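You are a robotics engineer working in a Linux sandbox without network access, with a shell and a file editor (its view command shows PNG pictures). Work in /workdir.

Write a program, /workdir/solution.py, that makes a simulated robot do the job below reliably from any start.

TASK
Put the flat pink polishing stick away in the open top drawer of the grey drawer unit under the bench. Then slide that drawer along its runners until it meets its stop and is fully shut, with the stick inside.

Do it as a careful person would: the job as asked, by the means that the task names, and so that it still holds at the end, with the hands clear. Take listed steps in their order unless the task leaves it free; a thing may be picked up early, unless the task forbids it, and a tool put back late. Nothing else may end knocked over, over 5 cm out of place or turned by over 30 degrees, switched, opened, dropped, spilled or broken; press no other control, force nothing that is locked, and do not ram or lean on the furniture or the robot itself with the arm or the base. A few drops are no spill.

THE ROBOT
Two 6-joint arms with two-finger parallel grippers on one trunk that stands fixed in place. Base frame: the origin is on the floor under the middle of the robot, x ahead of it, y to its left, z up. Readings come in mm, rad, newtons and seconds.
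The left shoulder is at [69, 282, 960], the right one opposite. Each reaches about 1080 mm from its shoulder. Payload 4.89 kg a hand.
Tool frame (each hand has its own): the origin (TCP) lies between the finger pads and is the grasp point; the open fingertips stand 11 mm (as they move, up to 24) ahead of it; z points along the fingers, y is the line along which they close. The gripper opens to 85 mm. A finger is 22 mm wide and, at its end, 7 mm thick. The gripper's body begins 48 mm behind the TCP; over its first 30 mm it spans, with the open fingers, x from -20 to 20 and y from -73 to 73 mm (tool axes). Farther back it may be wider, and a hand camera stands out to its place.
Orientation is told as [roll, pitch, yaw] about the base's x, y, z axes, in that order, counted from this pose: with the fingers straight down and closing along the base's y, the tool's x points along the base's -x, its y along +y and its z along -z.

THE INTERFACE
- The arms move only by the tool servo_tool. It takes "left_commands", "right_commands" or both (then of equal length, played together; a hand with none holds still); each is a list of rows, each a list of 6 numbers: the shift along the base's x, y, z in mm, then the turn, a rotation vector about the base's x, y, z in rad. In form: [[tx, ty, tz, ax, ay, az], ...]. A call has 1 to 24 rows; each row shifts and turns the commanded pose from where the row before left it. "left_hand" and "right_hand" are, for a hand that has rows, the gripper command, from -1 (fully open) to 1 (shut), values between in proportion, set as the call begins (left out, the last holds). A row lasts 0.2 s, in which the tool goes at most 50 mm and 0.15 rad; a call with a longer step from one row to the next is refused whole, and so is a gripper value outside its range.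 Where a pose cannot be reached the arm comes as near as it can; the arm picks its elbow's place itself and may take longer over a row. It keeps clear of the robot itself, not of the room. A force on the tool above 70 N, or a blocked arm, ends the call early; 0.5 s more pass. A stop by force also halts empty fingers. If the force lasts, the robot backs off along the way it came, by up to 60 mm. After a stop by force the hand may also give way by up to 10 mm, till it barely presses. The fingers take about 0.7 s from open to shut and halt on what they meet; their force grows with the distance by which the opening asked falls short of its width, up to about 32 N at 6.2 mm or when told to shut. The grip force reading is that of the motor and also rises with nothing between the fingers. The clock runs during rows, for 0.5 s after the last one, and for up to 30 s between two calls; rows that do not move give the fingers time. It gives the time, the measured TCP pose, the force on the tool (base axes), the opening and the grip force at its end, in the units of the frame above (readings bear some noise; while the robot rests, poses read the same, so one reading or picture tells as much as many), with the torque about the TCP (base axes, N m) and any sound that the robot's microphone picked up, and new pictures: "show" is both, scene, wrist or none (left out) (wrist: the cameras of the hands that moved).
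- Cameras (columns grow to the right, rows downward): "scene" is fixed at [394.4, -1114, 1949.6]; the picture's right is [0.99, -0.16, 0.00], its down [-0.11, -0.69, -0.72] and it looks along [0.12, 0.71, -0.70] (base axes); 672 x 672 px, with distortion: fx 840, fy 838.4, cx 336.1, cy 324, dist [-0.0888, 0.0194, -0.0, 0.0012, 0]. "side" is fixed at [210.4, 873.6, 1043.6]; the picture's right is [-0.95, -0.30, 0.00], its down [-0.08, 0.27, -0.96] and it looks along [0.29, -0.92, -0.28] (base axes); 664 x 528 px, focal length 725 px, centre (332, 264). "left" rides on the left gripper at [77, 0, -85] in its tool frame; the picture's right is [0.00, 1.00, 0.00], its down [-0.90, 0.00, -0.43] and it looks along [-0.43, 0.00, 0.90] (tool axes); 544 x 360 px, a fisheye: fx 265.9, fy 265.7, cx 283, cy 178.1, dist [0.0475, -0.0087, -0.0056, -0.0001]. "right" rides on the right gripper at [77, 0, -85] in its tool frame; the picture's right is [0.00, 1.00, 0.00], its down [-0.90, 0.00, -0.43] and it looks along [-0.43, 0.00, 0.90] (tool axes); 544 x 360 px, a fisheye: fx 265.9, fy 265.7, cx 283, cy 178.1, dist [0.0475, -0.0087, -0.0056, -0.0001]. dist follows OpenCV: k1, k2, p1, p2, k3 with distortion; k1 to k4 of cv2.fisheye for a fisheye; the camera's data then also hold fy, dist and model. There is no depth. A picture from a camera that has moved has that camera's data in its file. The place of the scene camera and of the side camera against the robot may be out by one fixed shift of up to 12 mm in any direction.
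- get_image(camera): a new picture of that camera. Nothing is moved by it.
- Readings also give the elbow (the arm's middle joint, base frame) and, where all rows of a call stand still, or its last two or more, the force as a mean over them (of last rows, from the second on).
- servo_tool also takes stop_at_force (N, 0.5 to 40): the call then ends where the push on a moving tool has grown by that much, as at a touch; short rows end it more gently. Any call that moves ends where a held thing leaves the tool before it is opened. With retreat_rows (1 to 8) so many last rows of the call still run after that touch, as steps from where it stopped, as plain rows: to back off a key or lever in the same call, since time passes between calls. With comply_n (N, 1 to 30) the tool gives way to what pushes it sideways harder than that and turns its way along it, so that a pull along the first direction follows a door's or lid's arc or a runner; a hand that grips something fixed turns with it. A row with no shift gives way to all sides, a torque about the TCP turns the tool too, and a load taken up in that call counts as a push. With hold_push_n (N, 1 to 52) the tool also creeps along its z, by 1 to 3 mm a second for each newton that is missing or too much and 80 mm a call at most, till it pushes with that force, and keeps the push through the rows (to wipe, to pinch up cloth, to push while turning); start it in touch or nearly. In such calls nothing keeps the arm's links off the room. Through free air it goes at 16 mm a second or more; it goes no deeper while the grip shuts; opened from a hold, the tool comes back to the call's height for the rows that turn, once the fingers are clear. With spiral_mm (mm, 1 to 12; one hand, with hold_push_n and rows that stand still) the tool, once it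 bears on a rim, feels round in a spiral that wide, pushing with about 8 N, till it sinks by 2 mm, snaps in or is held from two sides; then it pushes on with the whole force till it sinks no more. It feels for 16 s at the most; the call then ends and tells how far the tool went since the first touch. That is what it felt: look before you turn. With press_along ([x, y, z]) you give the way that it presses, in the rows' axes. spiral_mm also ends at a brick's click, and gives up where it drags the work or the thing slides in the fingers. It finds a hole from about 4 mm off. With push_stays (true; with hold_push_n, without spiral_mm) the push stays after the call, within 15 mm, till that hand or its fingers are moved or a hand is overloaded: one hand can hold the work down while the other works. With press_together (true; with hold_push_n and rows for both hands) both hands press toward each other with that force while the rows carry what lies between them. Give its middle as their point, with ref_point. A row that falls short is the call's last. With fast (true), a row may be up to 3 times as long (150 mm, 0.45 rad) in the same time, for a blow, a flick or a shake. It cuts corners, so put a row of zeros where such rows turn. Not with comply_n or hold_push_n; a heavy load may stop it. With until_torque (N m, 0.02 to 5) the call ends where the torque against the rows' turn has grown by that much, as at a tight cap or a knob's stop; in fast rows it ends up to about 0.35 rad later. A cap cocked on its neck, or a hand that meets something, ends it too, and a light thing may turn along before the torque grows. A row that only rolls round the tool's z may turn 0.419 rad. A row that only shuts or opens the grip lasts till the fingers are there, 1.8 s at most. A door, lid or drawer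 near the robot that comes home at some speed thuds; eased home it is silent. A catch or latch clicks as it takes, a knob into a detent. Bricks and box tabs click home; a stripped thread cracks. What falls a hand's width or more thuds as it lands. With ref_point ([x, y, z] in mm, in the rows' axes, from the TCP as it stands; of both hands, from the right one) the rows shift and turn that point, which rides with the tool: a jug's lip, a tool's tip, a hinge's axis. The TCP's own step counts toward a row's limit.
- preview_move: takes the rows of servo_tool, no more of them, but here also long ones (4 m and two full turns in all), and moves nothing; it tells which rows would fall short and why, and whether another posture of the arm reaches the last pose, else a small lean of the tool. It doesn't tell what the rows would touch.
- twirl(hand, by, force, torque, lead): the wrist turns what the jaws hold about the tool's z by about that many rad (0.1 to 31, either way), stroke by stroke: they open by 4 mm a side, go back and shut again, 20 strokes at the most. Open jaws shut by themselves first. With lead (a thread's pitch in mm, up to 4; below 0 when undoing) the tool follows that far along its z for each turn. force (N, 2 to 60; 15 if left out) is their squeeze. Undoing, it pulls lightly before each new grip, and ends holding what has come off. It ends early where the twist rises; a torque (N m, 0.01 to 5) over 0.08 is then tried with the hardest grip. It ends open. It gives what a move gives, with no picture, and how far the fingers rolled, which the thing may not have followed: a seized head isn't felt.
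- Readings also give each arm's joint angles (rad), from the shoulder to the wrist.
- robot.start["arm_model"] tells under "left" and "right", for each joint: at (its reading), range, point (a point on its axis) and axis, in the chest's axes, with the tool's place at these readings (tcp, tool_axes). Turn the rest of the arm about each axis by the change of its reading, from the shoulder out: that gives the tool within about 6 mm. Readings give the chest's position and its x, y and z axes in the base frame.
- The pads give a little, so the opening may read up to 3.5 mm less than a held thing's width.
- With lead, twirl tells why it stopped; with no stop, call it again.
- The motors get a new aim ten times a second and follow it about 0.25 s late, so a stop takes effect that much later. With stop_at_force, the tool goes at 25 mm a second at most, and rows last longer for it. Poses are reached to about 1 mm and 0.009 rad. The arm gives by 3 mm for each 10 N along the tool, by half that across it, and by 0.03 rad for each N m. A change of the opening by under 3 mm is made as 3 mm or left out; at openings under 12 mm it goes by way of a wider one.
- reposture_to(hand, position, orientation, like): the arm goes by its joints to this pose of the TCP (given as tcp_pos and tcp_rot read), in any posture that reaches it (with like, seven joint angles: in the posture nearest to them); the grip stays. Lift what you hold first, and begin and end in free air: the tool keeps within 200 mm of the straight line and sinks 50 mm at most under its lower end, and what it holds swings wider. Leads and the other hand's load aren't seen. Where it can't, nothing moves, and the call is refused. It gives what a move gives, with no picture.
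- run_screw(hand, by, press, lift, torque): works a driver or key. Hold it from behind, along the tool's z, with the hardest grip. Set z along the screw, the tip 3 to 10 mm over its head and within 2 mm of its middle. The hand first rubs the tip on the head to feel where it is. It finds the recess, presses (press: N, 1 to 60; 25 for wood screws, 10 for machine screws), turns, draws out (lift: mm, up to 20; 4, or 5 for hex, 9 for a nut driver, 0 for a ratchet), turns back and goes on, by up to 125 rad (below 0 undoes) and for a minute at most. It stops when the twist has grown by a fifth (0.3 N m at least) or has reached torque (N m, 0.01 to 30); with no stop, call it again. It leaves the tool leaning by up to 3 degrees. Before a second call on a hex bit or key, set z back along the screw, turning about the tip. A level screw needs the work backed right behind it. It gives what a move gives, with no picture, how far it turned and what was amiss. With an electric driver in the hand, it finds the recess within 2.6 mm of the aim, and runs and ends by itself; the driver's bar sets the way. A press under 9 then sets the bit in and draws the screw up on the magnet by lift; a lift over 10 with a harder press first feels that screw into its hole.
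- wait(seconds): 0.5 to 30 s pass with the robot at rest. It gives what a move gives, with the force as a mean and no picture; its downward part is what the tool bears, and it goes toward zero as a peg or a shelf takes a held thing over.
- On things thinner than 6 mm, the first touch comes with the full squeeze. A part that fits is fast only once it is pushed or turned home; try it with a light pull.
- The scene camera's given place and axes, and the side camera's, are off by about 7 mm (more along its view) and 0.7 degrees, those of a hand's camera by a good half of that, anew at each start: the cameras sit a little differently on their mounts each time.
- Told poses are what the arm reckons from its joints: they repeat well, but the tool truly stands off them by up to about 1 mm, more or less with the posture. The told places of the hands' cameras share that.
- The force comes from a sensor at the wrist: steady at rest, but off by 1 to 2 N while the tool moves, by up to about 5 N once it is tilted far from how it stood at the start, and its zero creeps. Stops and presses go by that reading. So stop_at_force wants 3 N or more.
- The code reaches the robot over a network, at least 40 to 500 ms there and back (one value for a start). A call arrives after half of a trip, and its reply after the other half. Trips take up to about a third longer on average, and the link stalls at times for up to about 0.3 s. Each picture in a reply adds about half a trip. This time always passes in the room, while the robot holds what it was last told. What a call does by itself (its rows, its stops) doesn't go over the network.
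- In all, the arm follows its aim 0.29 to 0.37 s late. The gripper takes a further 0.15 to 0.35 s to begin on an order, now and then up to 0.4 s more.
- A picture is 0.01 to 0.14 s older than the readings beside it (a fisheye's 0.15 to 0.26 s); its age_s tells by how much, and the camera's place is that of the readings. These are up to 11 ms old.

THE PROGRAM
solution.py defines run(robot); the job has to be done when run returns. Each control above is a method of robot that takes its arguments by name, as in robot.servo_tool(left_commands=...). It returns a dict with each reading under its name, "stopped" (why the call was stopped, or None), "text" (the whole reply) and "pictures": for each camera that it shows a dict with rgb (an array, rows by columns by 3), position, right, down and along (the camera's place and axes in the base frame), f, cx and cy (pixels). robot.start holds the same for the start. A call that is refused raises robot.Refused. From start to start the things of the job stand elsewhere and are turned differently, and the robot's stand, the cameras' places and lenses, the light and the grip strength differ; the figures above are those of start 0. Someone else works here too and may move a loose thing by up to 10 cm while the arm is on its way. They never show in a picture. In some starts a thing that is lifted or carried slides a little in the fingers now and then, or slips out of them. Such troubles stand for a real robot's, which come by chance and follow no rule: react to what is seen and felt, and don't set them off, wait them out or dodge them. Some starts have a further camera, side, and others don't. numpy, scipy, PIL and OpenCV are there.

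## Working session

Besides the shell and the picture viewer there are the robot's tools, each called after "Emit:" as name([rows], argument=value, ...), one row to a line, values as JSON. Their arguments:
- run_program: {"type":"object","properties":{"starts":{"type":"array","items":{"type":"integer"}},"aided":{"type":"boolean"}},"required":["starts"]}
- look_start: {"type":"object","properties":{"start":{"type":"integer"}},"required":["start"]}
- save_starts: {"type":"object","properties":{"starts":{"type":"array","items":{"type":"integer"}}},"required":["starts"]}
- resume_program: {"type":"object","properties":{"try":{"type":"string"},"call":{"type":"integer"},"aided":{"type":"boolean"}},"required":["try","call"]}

Start 0 reads:
t: 0.0
left_tcp_pos: [595.9, 321.1, 954.2]
left_tcp_rot: [0.0, 0.0, 0.0]
left_wrist_force: [0.0, 0.0, 0.0]
left_ft_torque: [0.0, 0.0, 0.0]
left_width: 85.1
left_gripper_force: 0.0
left_joint angles: [-0.066, 0.19, 0.0, 1.861, 2.051, 1.571, -0.066]
left_elbow: [141.0, 418.0, 1376.9]
right_tcp_pos: [593.9, -192.0, 1018.5]
right_tcp_rot: [0.0, 0.002, -0.002]
right_wrist_force: [0.0, 0.0, 0.0]
right_ft_torque: [0.0, 0.0, 0.0]
right_width: 85.1
right_gripper_force: 0.1
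right_joint angles: [0.171, 0.213, 0.0, 1.655, 1.866, 1.571, 0.173]
right_elbow: [148.1, -398.1, 1374.8]
chest position: [0.0, 0.1, 960.1]
chest axes: [[1.0, -0.0002, 0.0], [0.0002, 1.0, 0.0], [0.0, 0.0, 1.0]]
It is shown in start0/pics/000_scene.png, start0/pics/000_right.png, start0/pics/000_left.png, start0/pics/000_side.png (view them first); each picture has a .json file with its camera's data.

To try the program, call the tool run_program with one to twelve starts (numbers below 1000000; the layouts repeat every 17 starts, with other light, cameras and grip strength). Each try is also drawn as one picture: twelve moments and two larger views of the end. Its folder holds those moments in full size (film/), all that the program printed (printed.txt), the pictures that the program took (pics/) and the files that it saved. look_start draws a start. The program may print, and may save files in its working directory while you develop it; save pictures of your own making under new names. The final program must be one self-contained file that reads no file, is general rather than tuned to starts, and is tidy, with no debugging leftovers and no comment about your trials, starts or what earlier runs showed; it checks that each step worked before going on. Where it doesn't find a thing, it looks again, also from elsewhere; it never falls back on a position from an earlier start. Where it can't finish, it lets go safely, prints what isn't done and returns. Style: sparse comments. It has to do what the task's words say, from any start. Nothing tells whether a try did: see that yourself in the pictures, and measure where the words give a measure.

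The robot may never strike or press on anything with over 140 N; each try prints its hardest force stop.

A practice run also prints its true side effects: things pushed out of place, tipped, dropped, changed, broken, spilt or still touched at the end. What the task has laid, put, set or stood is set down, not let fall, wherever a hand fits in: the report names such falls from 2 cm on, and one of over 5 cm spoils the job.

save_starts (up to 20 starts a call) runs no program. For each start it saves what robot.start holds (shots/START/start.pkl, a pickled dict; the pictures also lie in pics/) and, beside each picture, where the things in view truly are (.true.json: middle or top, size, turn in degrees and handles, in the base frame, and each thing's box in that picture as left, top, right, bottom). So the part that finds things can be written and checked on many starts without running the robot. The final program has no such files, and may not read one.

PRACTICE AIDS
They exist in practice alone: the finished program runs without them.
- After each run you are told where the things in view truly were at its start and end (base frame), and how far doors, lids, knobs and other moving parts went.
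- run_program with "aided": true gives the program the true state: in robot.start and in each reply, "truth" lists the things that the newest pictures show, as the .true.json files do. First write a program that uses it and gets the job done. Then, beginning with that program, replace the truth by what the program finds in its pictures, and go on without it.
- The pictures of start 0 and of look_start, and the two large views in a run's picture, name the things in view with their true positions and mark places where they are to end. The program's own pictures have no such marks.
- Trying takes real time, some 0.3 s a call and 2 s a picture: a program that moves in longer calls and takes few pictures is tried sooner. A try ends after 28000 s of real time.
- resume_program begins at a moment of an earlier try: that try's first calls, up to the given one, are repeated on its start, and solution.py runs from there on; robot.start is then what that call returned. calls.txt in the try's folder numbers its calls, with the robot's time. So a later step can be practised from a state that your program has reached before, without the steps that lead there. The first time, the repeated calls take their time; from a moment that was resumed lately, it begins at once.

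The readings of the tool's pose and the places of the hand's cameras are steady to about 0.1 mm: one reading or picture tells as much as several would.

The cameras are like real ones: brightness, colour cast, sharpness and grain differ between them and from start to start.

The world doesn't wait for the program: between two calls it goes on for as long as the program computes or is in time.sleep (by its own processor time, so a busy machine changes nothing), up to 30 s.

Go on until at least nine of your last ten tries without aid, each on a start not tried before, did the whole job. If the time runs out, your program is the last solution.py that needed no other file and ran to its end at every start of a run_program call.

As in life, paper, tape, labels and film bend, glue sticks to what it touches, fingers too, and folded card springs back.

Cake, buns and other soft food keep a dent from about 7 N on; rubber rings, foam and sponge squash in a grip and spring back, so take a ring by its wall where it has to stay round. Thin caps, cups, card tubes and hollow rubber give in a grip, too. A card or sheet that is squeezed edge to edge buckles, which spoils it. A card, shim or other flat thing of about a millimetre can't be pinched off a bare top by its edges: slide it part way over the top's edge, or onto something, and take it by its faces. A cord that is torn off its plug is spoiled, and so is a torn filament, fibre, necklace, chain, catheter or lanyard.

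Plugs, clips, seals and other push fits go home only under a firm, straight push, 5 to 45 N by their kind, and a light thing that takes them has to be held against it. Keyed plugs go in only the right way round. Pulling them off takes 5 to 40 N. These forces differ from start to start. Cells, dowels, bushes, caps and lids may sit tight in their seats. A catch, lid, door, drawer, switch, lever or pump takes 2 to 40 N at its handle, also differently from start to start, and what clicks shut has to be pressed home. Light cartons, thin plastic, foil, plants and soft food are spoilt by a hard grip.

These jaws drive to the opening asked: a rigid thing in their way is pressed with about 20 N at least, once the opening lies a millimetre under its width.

```bash
cd /workdir; ls -laR . | head -50; for f in start0/pics/*.json; do echo $f; cat $f; echo; done; nproc; python3 -c "import cv2, scipy, numpy; print(cv2.__version__, scipy.__version__, numpy.__version__)"
```

```text
.:
total 16
drwxr-xr-x  4 agent agent 4096 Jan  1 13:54 .
drwxr-xr-x 22 root  root  4096 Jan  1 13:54 ..
drwxr-xr-x  2 agent agent 4096 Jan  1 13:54 pics
drwxr-xr-x  3 agent agent 4096 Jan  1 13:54 start0

./pics:
total 8
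drwxr-xr-x 2 agent agent 4096 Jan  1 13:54 .
drwxr-xr-x 4 agent agent 4096 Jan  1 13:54 ..

./start0:
total 12
drwxr-xr-x 3 agent agent 4096 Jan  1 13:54 .
drwxr-xr-x 4 agent agent 4096 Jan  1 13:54 ..
drwxr-xr-x 2 agent agent 4096 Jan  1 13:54 pics

./start0/pics:
total 1872
drwxr-xr-x 2 agent agent   4096 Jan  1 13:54 .
drwxr-xr-x 3 agent agent   4096 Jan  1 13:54 ..
-rw-r--r-- 1 agent agent    271 Jan  1  1970 000_left.json
-rw-r--r-- 1 agent agent 310061 Jan  1  1970 000_left.png
-rw-r--r-- 1 agent agent    274 Jan  1  1970 000_right.json
-rw-r--r-- 1 agent agent 325919 Jan  1  1970 000_right.png
-rw-r--r-- 1 agent agent    273 Jan  1  1970 000_scene.json
-rw-r--r-- 1 agent agent 688374 Jan  1  1970 000_scene.png
-rw-r--r-- 1 agent agent    197 Jan  1  1970 000_side.json
-rw-r--r-- 1 agent agent 557267 Jan  1  1970 000_side.png
start0/pics/000_left.json
{"position": [518.6, 321.6, 1038.3], "right": [0.0005, 1.0, -0.0006], "down": [0.903, -0.0002, 0.4297], "along": [0.4297, -0.0008, -0.903], "f": 265.9, "cx": 283.0, "cy": 178.1, "fy": 265.7, "dist": [0.0475, -0.0087, -0.0056, -0.0001], "model": "fisheye", "age_s": 0.212}
start0/pics/000_right.json
{"position": [516.0, -191.8, 1103.3], "right": [0.0017, 1.0, -0.0015], "down": [0.9035, -0.0009, 0.4286], "along": [0.4286, -0.0021, -0.9035], "f": 265.9, "cx": 283.0, "cy": 178.1, "fy": 265.7, "dist": [0.0475, -0.0087, -0.0056, -0.0001], "model": "fisheye", "age_s": 0.245}
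start0/pics/000_scene.json
{"position": [394.4, -1114.0, 1949.6], "right": [0.9869, -0.1612, 0.0], "down": [-0.1125, -0.6889, -0.7161], "along": [0.1155, 0.7067, -0.698], "f": 840.0, "cx": 336.1, "cy": 324.0, "fy": 838.4, "dist": [-0.0888, 0.0194, -0.0, 0.0012, 0], "model": "radial", "age_s": 0.044}
start0/pics/000_side.json
{"position": [210.4, 873.6, 1043.6], "right": [-0.9546, -0.2978, 0.0], "down": [-0.0841, 0.2695, -0.9593], "along": [0.2857, -0.9158, -0.2823], "f": 725.3, "cx": 332.0, "cy": 264.0, "age_s": 0.033}
2
4.12.0 1.16.1 2.3.5
```

View /workdir/start0/pics/000_scene.png

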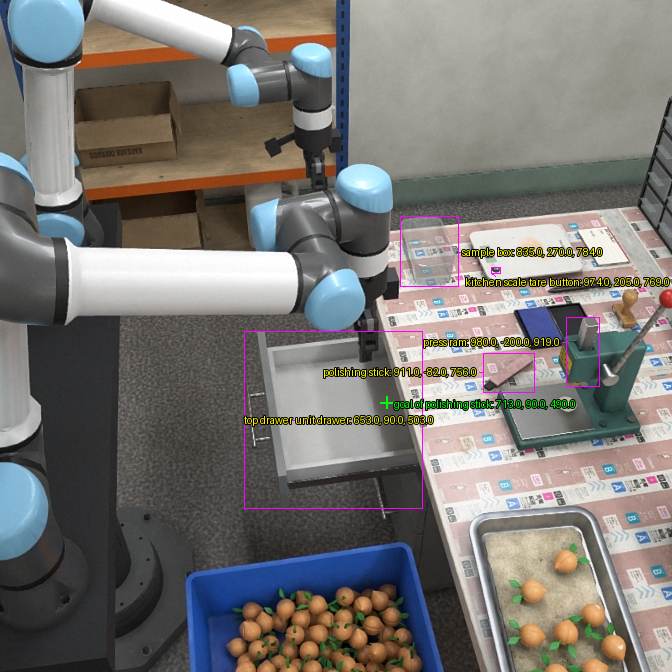

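View /workdir/start0/pics/000_right.png

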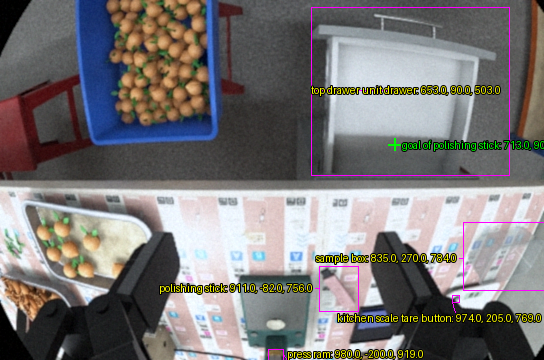

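View /workdir/start0/pics/000_left.png

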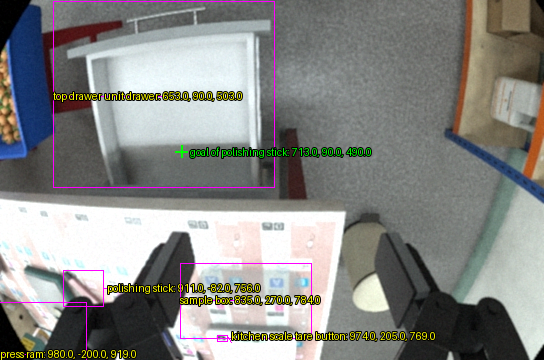

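View /workdir/start0/pics/000_side.png

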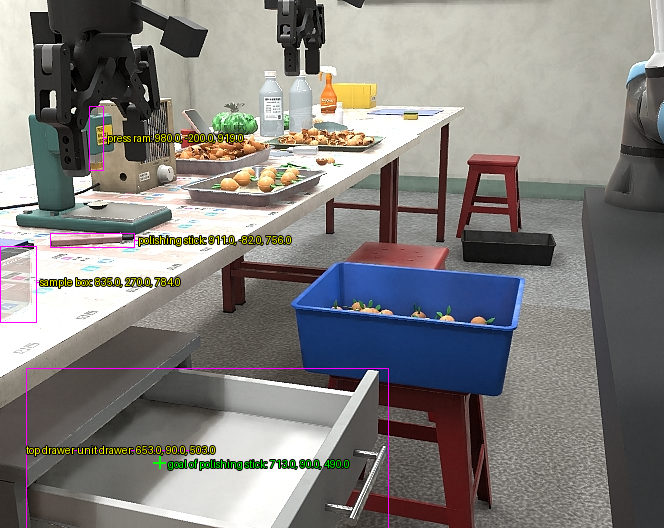

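Emit:
save_starts(starts=[0,1,2,3,4,5,6,7,8,9,10,11,12,13,14,15,16])

```text
shots/0: start.pkl, pics/000_scene.true.json, pics/000_right.true.json, pics/000_left.true.json, pics/000_side.true.json
shots/1: start.pkl, pics/000_scene.true.json, pics/000_right.true.json, pics/000_left.true.json, pics/000_side.true.json
shots/2: start.pkl, pics/000_scene.true.json, pics/000_right.true.json, pics/000_left.true.json, pics/000_side.true.json
shots/3: start.pkl, pics/000_scene.true.json, pics/000_right.true.json, pics/000_left.true.json, pics/000_side.true.json
shots/4: start.pkl, pics/000_scene.true.json, pics/000_right.true.json, pics/000_left.true.json, pics/000_side.true.json
shots/5: start.pkl, pics/000_scene.true.json, pics/000_right.true.json, pics/000_left.true.json, pics/000_side.true.json
shots/6: start.pkl, pics/000_scene.true.json, pics/000_right.true.json, pics/000_left.true.json, pics/000_side.true.json
shots/7: start.pkl, pics/000_scene.true.json, pics/000_right.true.json, pics/000_left.true.json, pics/000_side.true.json
shots/8: start.pkl, pics/000_scene.true.json, pics/000_right.true.json, pics/000_left.true.json, pics/000_side.true.json
shots/9: start.pkl, pics/000_scene.true.json, pics/000_right.true.json, pics/000_left.true.json, pics/000_side.true.json
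shots/10: start.pkl, pics/000_scene.true.json, pics/000_right.true.json, pics/000_left.true.json, pics/000_side.true.json
shots/11: start.pkl, pics/000_scene.true.json, pics/000_right.true.json, pics/000_left.true.json, pics/000_side.true.json
shots/12: start.pkl, pics/000_scene.true.json, pics/000_right.true.json, pics/000_left.true.json, pics/000_side.true.json
shots/13: start.pkl, pics/000_scene.true.json, pics/000_right.true.json, pics/000_left.true.json, pics/000_side.true.json
shots/14: start.pkl, pics/000_scene.true.json, pics/000_right.true.json, pics/000_left.true.json, pics/000_side.true.json
shots/15: start.pkl, pics/000_scene.true.json, pics/000_right.true.json, pics/000_left.true.json, pics/000_side.true.json
shots/16: start.pkl, pics/000_scene.true.json, pics/000_right.true.json, pics/000_left.true.json, pics/000_side.true.json
```

```bash
cd /workdir; ls shots/0 shots/0/pics; for f in shots/0/pics/*.true.json; do echo $f; cat $f; echo; done; python3 -c "
import pickle
s=pickle.load(open('shots/0/start.pkl','rb'))
for k,v in s.items():
    if k=='pictures':
        for c,p in v.items(): print(c,{a:(b if a!='rgb' else b.shape) for a,b in p.items()})
    else: print(k,repr(v))
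"
```

```text
shots/0:
pics
start.pkl

shots/0/pics:
000_left.json
000_left.png
000_left.true.json
000_right.json
000_right.png
000_right.true.json
000_scene.json
000_scene.png
000_scene.true.json
000_side.json
000_side.png
000_side.true.json
shots/0/pics/000_left.true.json
{"time_s": 0.0, "things": [{"name": "polishing stick", "centre": [911.0, -82.0, 756.0], "size": [126.0, 26.0, 12.0], "yaw": -149.0, "tilt": 0, "foot_top_z": [750.0, 762.0], "box": [63, 270, 103, 306]}, {"name": "top drawer unit drawer inside", "top": [713.0, 90.0, 490.0], "size": [331.0, 466.0], "yaw": -90.0}, {"name": "top drawer unit drawer", "centre": [653.0, 90.0, 503.0], "handles": [[412.0, 90.0, 516.0]], "moves": "slides", "axis": [-1.0, 0.0, 0.0], "now": 300.0, "shut_open": [0.0, 455.0], "box": [53, 1, 274, 187]}, {"name": "sample box", "centre": [835.0, 270.0, 784.0], "size": [170.0, 98.0, 68.0], "yaw": -90.0, "tilt": 0, "foot_top_z": [750.0, 818.0], "box": [180, 263, 311, 338]}, {"name": "press ram", "centre": [980.0, -200.0, 919.0], "moves": "slides", "axis": [0.0, 0.0, -1.0], "now": -0.0, "shut_open": [0.0, 42.0], "box": [-12, 302, 86, 423]}, {"name": "kitchen scale tare button", "centre": [974.0, 205.0, 769.0], "handles": [[974.0, 205.0, 771.0]], "moves": "slides", "axis": [0.0, 0.0, -1.0], "now": -0.0, "shut_open": [0.0, 2.0], "box": [217, 335, 227, 341]}]}
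shots/0/pics/000_right.true.json
{"time_s": 0.0, "things": [{"name": "polishing stick", "centre": [911.0, -82.0, 756.0], "size": [126.0, 26.0, 12.0], "yaw": -149.0, "tilt": 0, "foot_top_z": [750.0, 762.0], "box": [319, 266, 358, 311]}, {"name": "top drawer unit drawer inside", "top": [713.0, 90.0, 490.0], "size": [331.0, 466.0], "yaw": -90.0}, {"name": "top drawer unit drawer", "centre": [653.0, 90.0, 503.0], "handles": [[412.0, 90.0, 516.0]], "moves": "slides", "axis": [-1.0, 0.0, 0.0], "now": 300.0, "shut_open": [0.0, 455.0], "box": [311, 7, 509, 175]}, {"name": "sample box", "centre": [835.0, 270.0, 784.0], "size": [170.0, 98.0, 68.0], "yaw": -90.0, "tilt": 0, "foot_top_z": [750.0, 818.0], "box": [463, 222, 547, 290]}, {"name": "press ram", "centre": [980.0, -200.0, 919.0], "moves": "slides", "axis": [0.0, 0.0, -1.0], "now": -0.0, "shut_open": [0.0, 42.0], "box": [268, 349, 283, 360]}, {"name": "kitchen scale tare button", "centre": [974.0, 205.0, 769.0], "handles": [[974.0, 205.0, 771.0]], "moves": "slides", "axis": [0.0, 0.0, -1.0], "now": -0.0, "shut_open": [0.0, 2.0], "box": [452, 295, 459, 302]}]}
shots/0/pics/000_scene.true.json
{"time_s": 0.0, "things": [{"name": "polishing stick", "centre": [911.0, -82.0, 756.0], "size": [126.0, 26.0, 12.0], "yaw": -149.0, "tilt": 0, "foot_top_z": [750.0, 762.0], "box": [483, 353, 534, 392]}, {"name": "top drawer unit drawer inside", "top": [713.0, 90.0, 490.0], "size": [331.0, 466.0], "yaw": -90.0}, {"name": "top drawer unit drawer", "centre": [653.0, 90.0, 503.0], "handles": [[412.0, 90.0, 516.0]], "moves": "slides", "axis": [-1.0, 0.0, 0.0], "now": 300.0, "shut_open": [0.0, 455.0], "box": [244, 331, 422, 508]}, {"name": "sample box", "centre": [835.0, 270.0, 784.0], "size": [170.0, 98.0, 68.0], "yaw": -90.0, "tilt": 0, "foot_top_z":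 [750.0, 818.0], "box": [400, 216, 458, 286]}, {"name": "press ram", "centre": [980.0, -200.0, 919.0], "moves": "slides", "axis": [0.0, 0.0, -1.0], "now": -0.0, "shut_open": [0.0, 42.0], "box": [566, 317, 599, 386]}, {"name": "kitchen scale tare button", "centre": [974.0, 205.0, 769.0], "handles": [[974.0, 205.0, 771.0]], "moves": "slides", "axis": [0.0, 0.0, -1.0], "now": -0.0, "shut_open": [0.0, 2.0], "box": [491, 267, 500, 273]}]}
shots/0/pics/000_side.true.json
{"time_s": 0.0, "things": [{"name": "polishing stick", "centre": [911.0, -82.0, 756.0], "size": [126.0, 26.0, 12.0], "yaw": -149.0, "tilt": 0, "foot_top_z": [750.0, 762.0], "box": [50, 233, 134, 247]}, {"name": "top drawer unit drawer inside", "top": [713.0, 90.0, 490.0], "size": [331.0, 466.0], "yaw": -90.0}, {"name": "top drawer unit drawer", "centre": [653.0, 90.0, 503.0], "handles": [[412.0, 90.0, 516.0]], "moves": "slides", "axis": [-1.0, 0.0, 0.0], "now": 300.0, "shut_open": [0.0, 455.0], "box": [26, 368, 388, 528]}, {"name": "sample box", "centre": [835.0, 270.0, 784.0], "size": [170.0, 98.0, 68.0], "yaw": -90.0, "tilt": 0, "foot_top_z": [750.0, 818.0], "box": [0, 246, 36, 322]}, {"name": "press ram", "centre": [980.0, -200.0, 919.0], "moves": "slides", "axis": [0.0, 0.0, -1.0], "now": -0.0, "shut_open": [0.0, 42.0], "box": [89, 106, 103, 170]}, {"name": "kitchen scale tare button", "centre": [974.0, 205.0, 769.0], "handles": [[974.0, 205.0, 771.0]], "moves": "slides", "axis": [0.0, 0.0, -1.0], "now": -0.0, "shut_open": [0.0, 2.0]}]}
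stopped None
text 't: 0.0\nleft_tcp_pos: [595.9, 321.1, 954.2]\nleft_tcp_rot: [0.0, 0.0, 0.0]\nleft_wrist_force: [0.0, 0.0, 0.0]\nleft_ft_torque: [0.0, 0.0, 0.0]\nleft_width: 85.1\nleft_gripper_force: 0.0\nleft_joint angles: [-0.066, 0.19, 0.0, 1.861, 2.051, 1.571, -0.066]\nleft_elbow: [141.0, 418.0, 1376.9]\nright_tcp_pos: [593.9, -192.0, 1018.5]\nright_tcp_rot: [0.0, 0.002, -0.002]\nright_wrist_force: [0.0, 0.0, 0.0]\nright_ft_torque: [0.0, 0.0, 0.0]\nright_width: 85.1\nright_gripper_force: 0.1\nright_joint angles: [0.171, 0.213, 0.0, 1.655, 1.866, 1.571, 0.173]\nright_elbow: [148.1, -398.1, 1374.8]\nchest position: [0.0, 0.1, 960.1]\nchest axes: [[1.0, -0.0002, 0.0], [0.0002, 1.0, 0.0], [0.0, 0.0, 1.0]]'
t 0.0
left_tcp_pos [595.9, 321.1, 954.2]
left_tcp_rot [0.0, 0.0, 0.0]
left_wrist_force [0.0, 0.0, 0.0]
left_ft_torque [0.0, 0.0, 0.0]
left_width 85.1
left_gripper_force 0.0
left_joint angles [-0.066, 0.19, 0.0, 1.861, 2.051, 1.571, -0.066]
left_elbow [141.0, 418.0, 1376.9]
right_tcp_pos [593.9, -192.0, 1018.5]
right_tcp_rot [0.0, 0.002, -0.002]
right_wrist_force [0.0, 0.0, 0.0]
right_ft_torque [0.0, 0.0, 0.0]
right_width 85.1
right_gripper_force 0.1
right_joint angles [0.171, 0.213, 0.0, 1.655, 1.866, 1.571, 0.173]
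right_elbow [148.1, -398.1, 1374.8]
chest position [0.0, 0.1, 960.1]
chest axes [[1.0, -0.0002, 0.0], [0.0002, 1.0, 0.0], [0.0, 0.0, 1.0]]
scene {'position': array([  394.4, -1114. ,  1949.6]), 'right': array([ 0.9869, -0.1612,  0.    ]), 'down': array([-0.1125, -0.6889, -0.7161]), 'along': array([ 0.1155,  0.7067, -0.698 ]), 'f': 840.0, 'cx': 336.1, 'cy': 324.0, 'fy': 838.4, 'dist': array([-0.0888,  0.0194, -0.    ,  0.0012,  0.    ]), 'model': 'radial', 'age_s': 0.044, 'rgb': (672, 672, 3)}
right {'position': array([ 516. , -191.8, 1103.3]), 'right': array([ 0.0017,  1.    , -0.0015]), 'down': array([ 9.035e-01, -9.000e-04,  4.286e-01]), 'along': array([ 0.4286, -0.0021, -0.9035]), 'f': 265.9, 'cx': 283.0, 'cy': 178.1, 'fy': 265.7, 'dist': array([ 0.0475, -0.0087, -0.0056, -0.0001]), 'model': 'fisheye', 'age_s': 0.245, 'rgb': (360, 544, 3)}
left {'position': array([ 518.6,  321.6, 1038.3]), 'right': array([ 5.e-04,  1.e+00, -6.e-04]), 'down': array([ 9.030e-01, -2.000e-04,  4.297e-01]), 'along': array([ 4.297e-01, -8.000e-04, -9.030e-01]), 'f': 265.9, 'cx': 283.0, 'cy': 178.1, 'fy': 265.7, 'dist': array([ 0.0475, -0.0087, -0.0056, -0.0001]), 'model': 'fisheye', 'age_s': 0.212, 'rgb': (360, 544, 3)}
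side {'position': array([ 210.4,  873.6, 1043.6]), 'right': array([-0.9546, -0.2978,  0.    ]), 'down': array([-0.0841,  0.2695, -0.9593]), 'along': array([ 0.2857, -0.9158, -0.2823]), 'f': 725.3, 'cx': 332.0, 'cy': 264.0, 'age_s': 0.033, 'rgb': (528, 664, 3)}
arm_model {'left': {'at': [-0.0665, 0.19007, 0.0, 1.86122, 2.05163, 1.57062, -0.06667], 'range': [[-2.96706, 2.96706], [-1.65806, 1.95477], [0.0, 0.0], [0.03491, 2.86234], [-1.15192, 4.76475], [-2.96706, 2.96706], [-3.05433, 3.05433]], 'point': [[60.0, 420.0, 0.0], [69.2, 282.3, 0.0], [69.2, 282.3, 0.0], [140.6, 418.4, 417.3], [487.4, 441.5, 236.1], [495.9, 314.7, 236.1], [595.7, 321.4, 136.2]], 'axis': [[0.0, 0.0, -1.0], [-0.0665, 0.9978, 0.0], [0.0, 0.0, 0.0], [-0.0665, 0.9978, 0.0], [0.0665, -0.9978, 0.0], [0.9978, 0.0665, 0.0002], [-0.0003, 0.0002, 1.0]], 'slides': [False, False, False, False, False, False, False], 'tcp': [595.7, 321.3, -5.9], 'tool_axes': [[-1.0, 0.0001, -0.0003], [0.0001, 1.0, -0.0002], [0.0003, -0.0002, -1.0]]}, 'right': {'at': [0.17122, 0.2138, 0.0, 1.65387, 1.86663, 1.57149, 0.17244], 'range': [[-2.96706, 2.96706], [-1.65806, 1.95477], [0.0, 0.0], [0.03491, 2.86234], [-1.15192, 4.76475], [-2.96706, 2.96706], [-3.05433, 3.05433]], 'point': [[60.0, -420.0, 0.0], [36.5, -284.0, 0.0], [36.5, -284.0, 0.0], [147.7, -397.7, 415.3], [517.0, -333.9, 300.7], [495.4, -208.7, 300.7], [593.8, -191.8, 200.6]], 'axis': [[0.0, 0.0, 1.0], [-0.1704, 0.9854, 0.0], [0.0, 0.0, 0.0], [-0.1704, 0.9854, 0.0], [0.1704, -0.9854, 0.0], [-0.9854, -0.1704, 0.001], [-0.0009, -0.0008, -1.0]], 'slides': [False, False, False, False, False, False, False], 'tcp': [593.7, -191.9, 58.5], 'tool_axes': [[-1.0, 0.0012, 0.0009], [0.0012, 1.0, -0.0008], [-0.0009, -0.0008, -1.0]]}}
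```

```bash
cd /workdir; cat > summ.py <<'E'
import json,glob,pickle,sys
for i in map(int,sys.argv[1:]):
    th={}
    for f in glob.glob(f'shots/{i}/pics/*.true.json'):
        for t in json.load(open(f))['things']:
            th.setdefault(t['name'],t)
    s=pickle.load(open(f'shots/{i}/start.pkl','rb'))
    print('==',i,list(s['pictures']),'L',s['left_tcp_pos'],s['left_tcp_rot'],'R',s['right_tcp_pos'],s['right_tcp_rot'],s['chest position'],s['pictures']['scene']['position'])
    for n,t in th.items():
        print('   ',n,{k:v for k,v in t.items() if k not in('name','box','moves','tilt')})
E
python3 summ.py $(seq 0 16)
python3 -c "
from PIL import Image
for k,g in enumerate([range(0,6),range(6,12),range(12,17)]):
    W=Image.new('RGB',(672*3,672*2))
    for j,i in enumerate(g):
        W.paste(Image.open(f'shots/{i}/pics/000_scene.png').resize((672,672)),(672*(j%3),672*(j//3)))
    W.save(f'pics/m_scene{k}.png')
"
```

```text
== 0 ['scene', 'right', 'left', 'side'] L [595.9, 321.1, 954.2] [0.0, 0.0, 0.0] R [593.9, -192.0, 1018.5] [0.0, 0.002, -0.002] [0.0, 0.1, 960.1] [  394.4 -1114.   1949.6]
    polishing stick {'centre': [911.0, -82.0, 756.0], 'size': [126.0, 26.0, 12.0], 'yaw': -149.0, 'foot_top_z': [750.0, 762.0]}
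    top drawer unit drawer inside {'top': [713.0, 90.0, 490.0], 'size': [331.0, 466.0], 'yaw': -90.0}
    top drawer unit drawer {'centre': [653.0, 90.0, 503.0], 'handles': [[412.0, 90.0, 516.0]], 'axis': [-1.0, 0.0, 0.0], 'now': 300.0, 'shut_open': [0.0, 455.0]}
    sample box {'centre': [835.0, 270.0, 784.0], 'size': [170.0, 98.0, 68.0], 'yaw': -90.0, 'foot_top_z': [750.0, 818.0]}
    press ram {'centre': [980.0, -200.0, 919.0], 'axis': [0.0, 0.0, -1.0], 'now': -0.0, 'shut_open': [0.0, 42.0]}
    kitchen scale tare button {'centre': [974.0, 205.0, 769.0], 'handles': [[974.0, 205.0, 771.0]], 'axis': [0.0, 0.0, -1.0], 'now': -0.0, 'shut_open': [0.0, 2.0]}
== 1 ['scene', 'right', 'left', 'side'] L [634.3, 251.2, 1026.7] [0.0, 0.0, 0.0] R [708.5, -325.1, 942.8] [0.0, 0.0, -0.002] [-0.0, 0.0, 960.0] [ 160.  -678.4 1265.5]
    polishing stick {'centre': [784.0, -141.0, 756.0], 'size': [126.0, 26.0, 12.0], 'yaw': -84.0, 'foot_top_z': [750.0, 762.0]}
    top drawer unit drawer inside {'top': [763.0, 40.0, 490.0], 'size': [331.0, 466.0], 'yaw': -90.0}
    top drawer unit drawer {'centre': [703.0, 40.0, 503.0], 'handles': [[462.0, 40.0, 516.0]], 'axis': [-1.0, 0.0, 0.0], 'now': 300.0, 'shut_open': [0.0, 455.0]}
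    press ram {'centre': [1030.0, -250.0, 919.0], 'axis': [0.0, 0.0, -1.0], 'now': -0.0, 'shut_open': [0.0, 42.0]}
    leaf sprig {'centre': [830.0, -587.0, 771.0], 'size': [40.0, 28.0, 6.0], 'yaw': -100.0, 'foot_top_z': [768.0, 774.0]}
    creased face half {'centre': [853.0, -591.0, 780.0], 'size': [34.0, 40.0, 17.0], 'yaw': -100.0, 'foot_top_z': [772.0, 788.0]}
    unglued toy peach {'centre': [853.0, -591.0, 763.0], 'size': [34.0, 40.0, 17.0], 'yaw': -100.0, 'foot_top_z': [754.0, 771.0]}
    sample box {'centre': [885.0, 220.0, 784.0], 'size': [170.0, 98.0, 68.0], 'yaw': -90.0, 'foot_top_z': [750.0, 818.0]}
    shallow steel tray {'centre': [878.0, -612.0, 765.0], 'size': [325.0, 215.0, 30.0], 'yaw': -95.0, 'foot_top_z': [750.0, 780.0]}
    cardboard liner {'centre': [878.0, -612.0, 753.0], 'size': [272.0, 160.0, 2.0], 'yaw': -95.0, 'foot_top_z': [752.0, 754.0]}
    press lever {'centre': [1093.0, -297.0, 987.0], 'axis': [0.0, -1.0, 0.0], 'pivot': [1064.0, -280.0, 905.0], 'now': -0.0, 'shut_open': [0.0, 105.0]}
    toy peach {'centre': [819.0, -656.0, 771.0], 'size': [40.0, 57.0, 33.0], 'yaw': -110.0, 'foot_top_z': [754.0, 788.0]}
== 2 ['scene', 'right', 'left', 'side'] L [610.8, 310.4, 982.2] [0.0, 0.0, 0.0] R [526.4, -191.5, 1011.4] [0.0, 0.0, 0.0] [-0.2, -0.0, 960.0] [  52.1  650.7 1270.3]
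    polishing stick {'centre': [744.0, -141.0, 756.0], 'size': [126.0, 26.0, 12.0], 'yaw': 156.0, 'foot_top_z': [750.0, 762.0]}
    top drawer unit drawer inside {'top': [713.0, 140.0, 490.0], 'size': [331.0, 466.0], 'yaw': -90.0}
    top drawer unit drawer {'centre': [653.0, 140.0, 503.0], 'handles': [[412.0, 140.0, 516.0]], 'axis': [-1.0, 0.0, 0.0], 'now': 300.0, 'shut_open': [0.0, 455.0]}
    sample box {'centre': [835.0, 320.0, 784.0], 'size': [170.0, 98.0, 68.0], 'yaw': -90.0, 'foot_top_z': [750.0, 818.0]}
    kitchen scale tare button {'centre': [974.0, 255.0, 769.0], 'handles': [[974.0, 255.0, 771.0]], 'axis': [0.0, 0.0, -1.0], 'now': -0.0, 'shut_open': [0.0, 2.0]}
== 3 ['scene', 'right', 'left', 'side'] L [685.6, 413.7, 1031.9] [0.0, -0.002, 0.0] R [578.1, -171.8, 1015.0] [0.0, 0.0, 0.0] [0.2, -0.1, 960.0] [ 569.5 -682.1 1285. ]
    polishing stick {'centre': [892.0, -37.0, 756.0], 'size': [126.0, 26.0, 12.0], 'yaw': 123.0, 'foot_top_z': [750.0, 762.0]}
    top drawer unit drawer inside {'top': [713.0, 90.0, 490.0], 'size': [331.0, 466.0], 'yaw': -90.0}
    top drawer unit drawer {'centre': [653.0, 90.0, 503.0], 'handles': [[412.0, 90.0, 516.0]], 'axis': [-1.0, 0.0, 0.0], 'now': 300.0, 'shut_open': [0.0, 455.0]}
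    sample box {'centre': [835.0, 270.0, 784.0], 'size': [170.0, 98.0, 68.0], 'yaw': -90.0, 'foot_top_z': [750.0, 818.0]}
    press ram {'centre': [980.0, -200.0, 919.0], 'axis': [0.0, 0.0, -1.0], 'now': -0.0, 'shut_open': [0.0, 42.0]}
    kitchen scale tare button {'centre': [974.0, 205.0, 769.0], 'handles': [[974.0, 205.0, 771.0]], 'axis': [0.0, 0.0, -1.0], 'now': -0.0, 'shut_open': [0.0, 2.0]}
== 4 ['scene', 'right', 'left', 'side'] L [606.1, 398.4, 989.4] [0.0, 0.0, 0.0] R [582.4, -134.0, 981.8] [0.0, 0.0, 0.0] [0.1, 0.1, 960.1] [ 196.1 -571.3 1263.1]
    polishing stick {'centre': [952.0, -18.0, 756.0], 'size': [126.0, 26.0, 12.0], 'yaw': -140.0, 'foot_top_z': [750.0, 762.0]}
    top drawer unit drawer inside {'top': [763.0, 90.0, 490.0], 'size': [331.0, 466.0], 'yaw': -90.0}
    top drawer unit drawer {'centre': [703.0, 90.0, 503.0], 'handles': [[462.0, 90.0, 516.0]], 'axis': [-1.0, 0.0, 0.0], 'now': 300.0, 'shut_open': [0.0, 455.0]}
    sample box {'centre': [885.0, 270.0, 784.0], 'size': [170.0, 98.0, 68.0], 'yaw': -90.0, 'foot_top_z': [750.0, 818.0]}
== 5 ['scene', 'right', 'left', 'side'] L [510.7, 439.9, 1016.0] [0.0, 0.002, 0.0] R [630.0, -151.6, 937.9] [0.0, 0.002, -0.002] [-0.0, 0.0, 960.0] [ 343.9  788.9 1405.8]
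    polishing stick {'centre': [788.0, 275.0, 756.0], 'size': [126.0, 26.0, 12.0], 'yaw': 72.0, 'foot_top_z': [750.0, 762.0]}
    top drawer unit drawer inside {'top': [763.0, 140.0, 490.0], 'size': [331.0, 466.0], 'yaw': -90.0}
    top drawer unit drawer {'centre': [703.0, 140.0, 503.0], 'handles': [[462.0, 140.0, 516.0]], 'axis': [-1.0, 0.0, 0.0], 'now': 300.0, 'shut_open': [0.0, 455.0]}
    press ram {'centre': [1030.0, -150.0, 919.0], 'axis': [0.0, 0.0, -1.0], 'now': -0.0, 'shut_open': [0.0, 42.0]}
    leaf sprig {'centre': [830.0, -487.0, 771.0], 'size': [40.0, 28.0, 6.0], 'yaw': -100.0, 'foot_top_z': [768.0, 774.0]}
    creased face half {'centre': [853.0, -491.0, 780.0], 'size': [34.0, 40.0, 17.0], 'yaw': -100.0, 'foot_top_z': [772.0, 788.0]}
    unglued toy peach {'centre': [853.0, -491.0, 763.0], 'size': [34.0, 40.0, 17.0], 'yaw': -100.0, 'foot_top_z': [754.0, 771.0]}
== 6 ['scene', 'right', 'left', 'side'] L [521.0, 349.7, 997.2] [0.0, 0.002, -0.002] R [593.7, -185.4, 981.3] [0.0, 0.001, 0.0] [-0.1, 0.0, 960.0] [ 484.   711.1 1469.2]
    polishing stick {'centre': [687.0, 157.0, 756.0], 'size': [126.0, 26.0, 12.0], 'yaw': 112.0, 'foot_top_z': [750.0, 762.0]}
    top drawer unit drawer inside {'top': [663.0, 90.0, 490.0], 'size': [331.0, 466.0], 'yaw': -90.0}
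    top drawer unit drawer {'centre': [603.0, 90.0, 503.0], 'handles': [[362.0, 90.0, 516.0]], 'axis': [-1.0, 0.0, 0.0], 'now': 300.0, 'shut_open': [0.0, 455.0]}
    press ram {'centre': [930.0, -200.0, 919.0], 'axis': [0.0, 0.0, -1.0], 'now': -0.0, 'shut_open': [0.0, 42.0]}
    sample box {'centre': [785.0, 270.0, 784.0], 'size': [170.0, 98.0, 68.0], 'yaw': -90.0, 'foot_top_z': [750.0, 818.0]}
    press lever {'centre': [993.0, -247.0, 987.0], 'axis': [0.0, -1.0, 0.0], 'pivot': [964.0, -230.0, 905.0], 'now': -0.0, 'shut_open': [0.0, 105.0]}
    leaf sprig {'centre': [730.0, -537.0, 771.0], 'size': [40.0, 28.0, 6.0], 'yaw': -100.0, 'foot_top_z': [768.0, 774.0]}
    creased face half {'centre': [817.0, -501.0, 780.0], 'size': [34.0, 40.0, 17.0], 'yaw': 110.0, 'foot_top_z': [772.0, 788.0]}
    unglued toy peach {'centre': [817.0, -501.0, 763.0], 'size': [34.0, 40.0, 17.0], 'yaw': 110.0, 'foot_top_z': [754.0, 771.0]}
== 7 ['scene', 'right', 'left', 'side'] L [645.8, 241.9, 1041.4] [0.0, 0.0, -0.001] R [680.6, -208.7, 1004.6] [0.002, -0.002, 0.002] [-0.1, 0.0, 959.8] [ 424.4 -746.8 1312.8]
    polishing stick {'centre': [770.0, -230.0, 756.0], 'size': [126.0, 26.0, 12.0], 'yaw': -132.0, 'foot_top_z': [750.0, 762.0]}
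    top drawer unit drawer inside {'top': [713.0, 90.0, 490.0], 'size': [331.0, 466.0], 'yaw': -90.0}
    top drawer unit drawer {'centre': [653.0, 90.0, 503.0], 'handles': [[412.0, 90.0, 516.0]], 'axis': [-1.0, 0.0, 0.0], 'now': 300.0, 'shut_open': [0.0, 455.0]}
    press ram {'centre': [980.0, -200.0, 919.0], 'axis': [0.0, 0.0, -1.0], 'now': -0.0, 'shut_open': [0.0, 42.0]}
    sample box {'centre': [835.0, 270.0, 784.0], 'size': [170.0, 98.0, 68.0], 'yaw': -90.0, 'foot_top_z': [750.0, 818.0]}
    press lever {'centre': [1043.0, -247.0, 987.0], 'axis': [0.0, -1.0, 0.0], 'pivot': [1014.0, -230.0, 905.0], 'now': -0.0, 'shut_open': [0.0, 105.0]}
    creased face half {'centre': [867.0, -501.0, 780.0], 'size': [34.0, 40.0, 17.0], 'yaw': 110.0, 'foot_top_z': [772.0, 788.0]}
    leaf sprig {'centre': [780.0, -537.0, 771.0], 'size': [40.0, 28.0, 6.0], 'yaw': -100.0, 'foot_top_z': [768.0, 774.0]}
    unglued toy peach {'centre': [867.0, -501.0, 763.0], 'size': [34.0, 40.0, 17.0], 'yaw': 110.0, 'foot_top_z': [754.0, 771.0]}
    kitchen scale tare button {'centre': [974.0, 205.0, 769.0], 'handles': [[974.0, 205.0, 771.0]], 'axis': [0.0, 0.0, -1.0], 'now': -0.0, 'shut_open': [0.0, 2.0]}
== 8 ['scene', 'right', 'left', 'side'] L [650.7, 447.9, 1016.7] [0.0, 0.0, 0.0] R [539.9, -148.9, 1001.1] [-0.002, 0.0, -0.007] [0.1, -0.1, 960.1] [ 642.4 -830.7 1617.9]
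    polishing stick {'centre': [908.0, 6.0, 756.0], 'size': [126.0, 26.0, 12.0], 'yaw': -93.0, 'foot_top_z': [750.0, 762.0]}
    top drawer unit drawer inside {'top': [763.0, 140.0, 490.0], 'size': [331.0, 466.0], 'yaw': -90.0}
    top drawer unit drawer {'centre': [703.0, 140.0, 503.0], 'handles': [[462.0, 140.0, 516.0]], 'axis': [-1.0, 0.0, 0.0], 'now': 300.0, 'shut_open': [0.0, 455.0]}
    sample box {'centre': [885.0, 320.0, 784.0], 'size': [170.0, 98.0, 68.0], 'yaw': -90.0, 'foot_top_z': [750.0, 818.0]}
== 9 ['scene', 'right', 'left', 'side'] L [502.5, 247.1, 1043.5] [0.0, 0.0, -0.001] R [637.0, -192.6, 976.9] [0.002, 0.0, -0.002] [0.0, -0.1, 960.0] [ 183.9  754.8 1215.4]
    polishing stick {'centre': [895.0, 51.0, 756.0], 'size': [126.0, 26.0, 12.0], 'yaw': 58.0, 'foot_top_z': [750.0, 762.0]}
    top drawer unit drawer inside {'top': [713.0, 90.0, 490.0], 'size': [331.0, 466.0], 'yaw': -90.0}
    top drawer unit drawer {'centre': [653.0, 90.0, 503.0], 'handles': [[412.0, 90.0, 516.0]], 'axis': [-1.0, 0.0, 0.0], 'now': 300.0, 'shut_open': [0.0, 455.0]}
    press ram {'centre': [980.0, -200.0, 919.0], 'axis': [0.0, 0.0, -1.0], 'now': -0.0, 'shut_open': [0.0, 42.0]}
    press lever {'centre': [1043.0, -247.0, 987.0], 'axis': [0.0, -1.0, 0.0], 'pivot': [1014.0, -230.0, 905.0], 'now': -0.0, 'shut_open': [0.0, 105.0]}
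    sample box {'centre': [835.0, 270.0, 784.0], 'size': [170.0, 98.0, 68.0], 'yaw': -90.0, 'foot_top_z': [750.0, 818.0]}
    leaf sprig {'centre': [780.0, -537.0, 771.0], 'size': [40.0, 28.0, 6.0], 'yaw': -100.0, 'foot_top_z': [768.0, 774.0]}
    creased face half {'centre': [803.0, -541.0, 780.0], 'size': [34.0, 40.0, 17.0], 'yaw': -100.0, 'foot_top_z': [772.0, 788.0]}
    unglued toy peach {'centre': [803.0, -541.0, 763.0], 'size': [34.0, 40.0, 17.0], 'yaw': -100.0, 'foot_top_z': [754.0, 771.0]}
== 10 ['scene', 'right', 'left', 'side'] L [711.1, 303.5, 1021.7] [0.0, 0.0, 0.0] R [715.4, -239.8, 969.1] [0.0, 0.0, 0.0] [0.0, 0.1, 959.9] [ 678.9  791.3 1320.7]
    polishing stick {'centre': [866.0, -25.0, 756.0], 'size': [126.0, 26.0, 12.0], 'yaw': -137.0, 'foot_top_z': [750.0, 762.0]}
    top drawer unit drawer inside {'top': [763.0, 40.0, 490.0], 'size': [331.0, 466.0], 'yaw': -90.0}
    top drawer unit drawer {'centre': [703.0, 40.0, 503.0], 'handles': [[462.0, 40.0, 516.0]], 'axis': [-1.0, 0.0, 0.0], 'now': 300.0, 'shut_open': [0.0, 455.0]}
    sample box {'centre': [885.0, 220.0, 784.0], 'size': [170.0, 98.0, 68.0], 'yaw': -90.0, 'foot_top_z': [750.0, 818.0]}
    press ram {'centre': [1030.0, -250.0, 919.0], 'axis': [0.0, 0.0, -1.0], 'now': -0.0, 'shut_open': [0.0, 42.0]}
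    press lever {'centre': [1093.0, -297.0, 987.0], 'axis': [0.0, -1.0, 0.0], 'pivot': [1064.0, -280.0, 905.0], 'now': -0.0, 'shut_open': [0.0, 105.0]}
    leaf sprig {'centre': [830.0, -587.0, 771.0], 'size': [40.0, 28.0, 6.0], 'yaw': -100.0, 'foot_top_z': [768.0, 774.0]}
    creased face half {'centre': [917.0, -551.0, 780.0], 'size': [34.0, 40.0, 17.0], 'yaw': 110.0, 'foot_top_z': [772.0, 788.0]}
    unglued toy peach {'centre': [917.0, -551.0, 763.0], 'size': [34.0, 40.0, 17.0], 'yaw': 110.0, 'foot_top_z': [754.0, 771.0]}
    kitchen scale tare button {'centre': [1024.0, 155.0, 769.0], 'handles': [[1024.0, 155.0, 771.0]], 'axis': [0.0, 0.0, -1.0], 'now': -0.0, 'shut_open': [0.0, 2.0]}
== 11 ['scene', 'right', 'left', 'side'] L [633.0, 284.2, 948.8] [0.0, -0.002, 0.002] R [522.9, -202.0, 1027.2] [0.0, 0.0, 0.0] [-0.1, -0.1, 960.0] [ 366.6 -925.5 1588.3]
    polishing stick {'centre': [865.0, -98.0, 756.0], 'size': [126.0, 26.0, 12.0], 'yaw': -15.0, 'foot_top_z': [750.0, 762.0]}
    top drawer unit drawer inside {'top': [713.0, 90.0, 490.0], 'size': [331.0, 466.0], 'yaw': -90.0}
    top drawer unit drawer {'centre': [653.0, 90.0, 503.0], 'handles': [[412.0, 90.0, 516.0]], 'axis': [-1.0, 0.0, 0.0], 'now': 300.0, 'shut_open': [0.0, 455.0]}
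    sample box {'centre': [835.0, 270.0, 784.0], 'size': [170.0, 98.0, 68.0], 'yaw': -90.0, 'foot_top_z': [750.0, 818.0]}
    kitchen scale tare button {'centre': [974.0, 205.0, 769.0], 'handles': [[974.0, 205.0, 771.0]], 'axis': [0.0, 0.0, -1.0], 'now': -0.0, 'shut_open': [0.0, 2.0]}
== 12 ['scene', 'right', 'left', 'side'] L [537.0, 388.6, 967.6] [0.0, 0.0, 0.0] R [596.3, -168.2, 959.3] [0.0, 0.0, 0.0] [-0.0, -0.0, 960.0] [ -46.1  563.3 1372.7]
    polishing stick {'centre': [785.0, -41.0, 756.0], 'size': [126.0, 26.0, 12.0], 'yaw': 172.0, 'foot_top_z': [750.0, 762.0]}
    top drawer unit drawer inside {'top': [663.0, 140.0, 490.0], 'size': [331.0, 466.0], 'yaw': -90.0}
    top drawer unit drawer {'centre': [603.0, 140.0, 503.0], 'handles': [[362.0, 140.0, 516.0]], 'axis': [-1.0, 0.0, 0.0], 'now': 300.0, 'shut_open': [0.0, 455.0]}
    sample box {'centre': [785.0, 320.0, 784.0], 'size': [170.0, 98.0, 68.0], 'yaw': -90.0, 'foot_top_z': [750.0, 818.0]}
    press ram {'centre': [930.0, -150.0, 919.0], 'axis': [0.0, 0.0, -1.0], 'now': -0.0, 'shut_open': [0.0, 42.0]}
    leaf sprig {'centre': [730.0, -487.0, 771.0], 'size': [40.0, 28.0, 6.0], 'yaw': -100.0, 'foot_top_z': [768.0, 774.0]}
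    press lever {'centre': [993.0, -197.0, 987.0], 'axis': [0.0, -1.0, 0.0], 'pivot': [964.0, -180.0, 905.0], 'now': -0.0, 'shut_open': [0.0, 105.0]}
    creased face half {'centre': [753.0, -491.0, 780.0], 'size': [34.0, 40.0, 17.0], 'yaw': -100.0, 'foot_top_z': [772.0, 788.0]}
    unglued toy peach {'centre': [753.0, -491.0, 763.0], 'size': [34.0, 40.0, 17.0], 'yaw': -100.0, 'foot_top_z': [754.0, 771.0]}
    shallow steel tray {'centre': [778.0, -512.0, 765.0], 'size': [325.0, 215.0, 30.0], 'yaw': -95.0, 'foot_top_z': [750.0, 780.0]}
    cardboard liner {'centre': [778.0, -512.0, 753.0], 'size': [272.0, 160.0, 2.0], 'yaw': -95.0, 'foot_top_z': [752.0, 754.0]}
== 13 ['scene', 'right', 'left', 'side'] L [645.5, 417.6, 964.9] [0.0, 0.0, -0.002] R [681.8, -100.3, 954.6] [-0.002, 0.002, -0.002] [0.0, 0.0, 960.0] [ 146.4 -475.1 1306.5]
    polishing stick {'centre': [852.0, 61.0, 756.0], 'size': [126.0, 26.0, 12.0], 'yaw': 105.0, 'foot_top_z': [750.0, 762.0]}
    top drawer unit drawer inside {'top': [763.0, 140.0, 490.0], 'size': [331.0, 466.0], 'yaw': -90.0}
    top drawer unit drawer {'centre': [703.0, 140.0, 503.0], 'handles': [[462.0, 140.0, 516.0]], 'axis': [-1.0, 0.0, 0.0], 'now': 300.0, 'shut_open': [0.0, 455.0]}
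    sample box {'centre': [885.0, 320.0, 784.0], 'size': [170.0, 98.0, 68.0], 'yaw': -90.0, 'foot_top_z': [750.0, 818.0]}
    press ram {'centre': [1030.0, -150.0, 919.0], 'axis': [0.0, 0.0, -1.0], 'now': -0.0, 'shut_open': [0.0, 42.0]}
    press lever {'centre': [1093.0, -197.0, 987.0], 'axis': [0.0, -1.0, 0.0], 'pivot': [1064.0, -180.0, 905.0], 'now': -0.0, 'shut_open': [0.0, 105.0]}
== 14 ['scene', 'right', 'left', 'side'] L [616.6, 345.5, 938.8] [0.0, 0.0, 0.0] R [703.4, -298.4, 964.6] [0.0, -0.002, -0.002] [-0.1, 0.1, 959.9] [  89.9 -583.3 1293.6]
    polishing stick {'centre': [808.0, -213.0, 756.0], 'size': [126.0, 26.0, 12.0], 'yaw': 20.0, 'foot_top_z': [750.0, 762.0]}
    top drawer unit drawer inside {'top': [713.0, 90.0, 490.0], 'size': [331.0, 466.0], 'yaw': -90.0}
    top drawer unit drawer {'centre': [653.0, 90.0, 503.0], 'handles': [[412.0, 90.0, 516.0]], 'axis': [-1.0, 0.0, 0.0], 'now': 300.0, 'shut_open': [0.0, 455.0]}
    sample box {'centre': [835.0, 270.0, 784.0], 'size': [170.0, 98.0, 68.0], 'yaw': -90.0, 'foot_top_z': [750.0, 818.0]}
    press ram {'centre': [980.0, -200.0, 919.0], 'axis': [0.0, 0.0, -1.0], 'now': -0.0, 'shut_open': [0.0, 42.0]}
    leaf sprig {'centre': [780.0, -537.0, 771.0], 'size': [40.0, 28.0, 6.0], 'yaw': -100.0, 'foot_top_z': [768.0, 774.0]}
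    creased face half {'centre': [803.0, -541.0, 780.0], 'size': [34.0, 40.0, 17.0], 'yaw': -100.0, 'foot_top_z': [772.0, 788.0]}
    unglued toy peach {'centre': [803.0, -541.0, 763.0], 'size': [34.0, 40.0, 17.0], 'yaw': -100.0, 'foot_top_z': [754.0, 771.0]}
    press lever {'centre': [1043.0, -247.0, 987.0], 'axis': [0.0, -1.0, 0.0], 'pivot': [1014.0, -230.0, 905.0], 'now': -0.0, 'shut_open': [0.0, 105.0]}
    shallow steel tray {'centre': [828.0, -562.0, 765.0], 'size': [325.0, 215.0, 30.0], 'yaw': -95.0, 'foot_top_z': [750.0, 780.0]}
    cardboard liner {'centre': [828.0, -562.0, 753.0], 'size': [272.0, 160.0, 2.0], 'yaw': -95.0, 'foot_top_z': [752.0, 754.0]}
    toy peach {'centre': [769.0, -606.0, 771.0], 'size': [40.0, 57.0, 33.0], 'yaw': -110.0, 'foot_top_z': [754.0, 788.0]}
== 15 ['scene', 'right', 'left', 'side'] L [670.2, 317.0, 945.8] [0.0, 0.0, 0.0] R [572.1, -166.3, 1046.7] [0.0, 0.0, 0.0] [0.1, -0.0, 959.9] [ 103.5 -760.6 1614.3]
    polishing stick {'centre': [836.0, -32.0, 756.0], 'size': [126.0, 26.0, 12.0], 'yaw': 81.0, 'foot_top_z': [750.0, 762.0]}
    top drawer unit drawer inside {'top': [763.0, 90.0, 490.0], 'size': [331.0, 466.0], 'yaw': -90.0}
    top drawer unit drawer {'centre': [703.0, 90.0, 503.0], 'handles': [[462.0, 90.0, 516.0]], 'axis': [-1.0, 0.0, 0.0], 'now': 300.0, 'shut_open': [0.0, 455.0]}
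    sample box {'centre': [885.0, 270.0, 784.0], 'size': [170.0, 98.0, 68.0], 'yaw': -90.0, 'foot_top_z': [750.0, 818.0]}
    kitchen scale tare button {'centre': [1024.0, 205.0, 769.0], 'handles': [[1024.0, 205.0, 771.0]], 'axis': [0.0, 0.0, -1.0], 'now': -0.0, 'shut_open': [0.0, 2.0]}
== 16 ['scene', 'right', 'left', 'side'] L [680.9, 300.4, 1006.2] [0.0, 0.0, 0.0] R [710.0, -251.7, 946.8] [0.0, 0.0, 0.0] [-0.0, -0.0, 959.9] [ -98.9  976.3 1958.3]
    polishing stick {'centre': [891.0, -168.0, 756.0], 'size': [126.0, 26.0, 12.0], 'yaw': -85.0, 'foot_top_z': [750.0, 762.0]}
    top drawer unit drawer inside {'top': [763.0, 90.0, 490.0], 'size': [331.0, 466.0], 'yaw': -90.0}
    top drawer unit drawer {'centre': [703.0, 90.0, 503.0], 'handles': [[462.0, 90.0, 516.0]], 'axis': [-1.0, 0.0, 0.0], 'now': 300.0, 'shut_open': [0.0, 455.0]}
    sample box {'centre': [885.0, 270.0, 784.0], 'size': [170.0, 98.0, 68.0], 'yaw': -90.0, 'foot_top_z': [750.0, 818.0]}
    press ram {'centre': [1030.0, -200.0, 919.0], 'axis': [0.0, 0.0, -1.0], 'now': -0.0, 'shut_open': [0.0, 42.0]}
    leaf sprig {'centre': [830.0, -537.0, 771.0], 'size': [40.0, 28.0, 6.0], 'yaw': -100.0, 'foot_top_z': [768.0, 774.0]}
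    creased face half {'centre': [853.0, -541.0, 780.0], 'size': [34.0, 40.0, 17.0], 'yaw': -100.0, 'foot_top_z': [772.0, 788.0]}
    unglued toy peach {'centre': [853.0, -541.0, 763.0], 'size': [34.0, 40.0, 17.0], 'yaw': -100.0, 'foot_top_z': [754.0, 771.0]}
    press lever {'centre': [1093.0, -247.0, 987.0], 'axis': [0.0, -1.0, 0.0], 'pivot': [1064.0, -230.0, 905.0], 'now': -0.0, 'shut_open': [0.0, 105.0]}
    shallow steel tray {'centre': [878.0, -562.0, 765.0], 'size': [325.0, 215.0, 30.0], 'yaw': -95.0, 'foot_top_z': [750.0, 780.0]}
    cardboard liner {'centre': [878.0, -562.0, 753.0], 'size': [272.0, 160.0, 2.0], 'yaw': -95.0, 'foot_top_z': [752.0, 754.0]}
    toy peach {'centre': [819.0, -606.0, 771.0], 'size': [40.0, 57.0, 33.0], 'yaw': -110.0, 'foot_top_z': [754.0, 788.0]}
    kitchen scale tare button {'centre': [1024.0, 205.0, 769.0], 'handles': [[1024.0, 205.0, 771.0]], 'axis': [0.0, 0.0, -1.0], 'now': -0.0, 'shut_open': [0.0, 2.0]}
```

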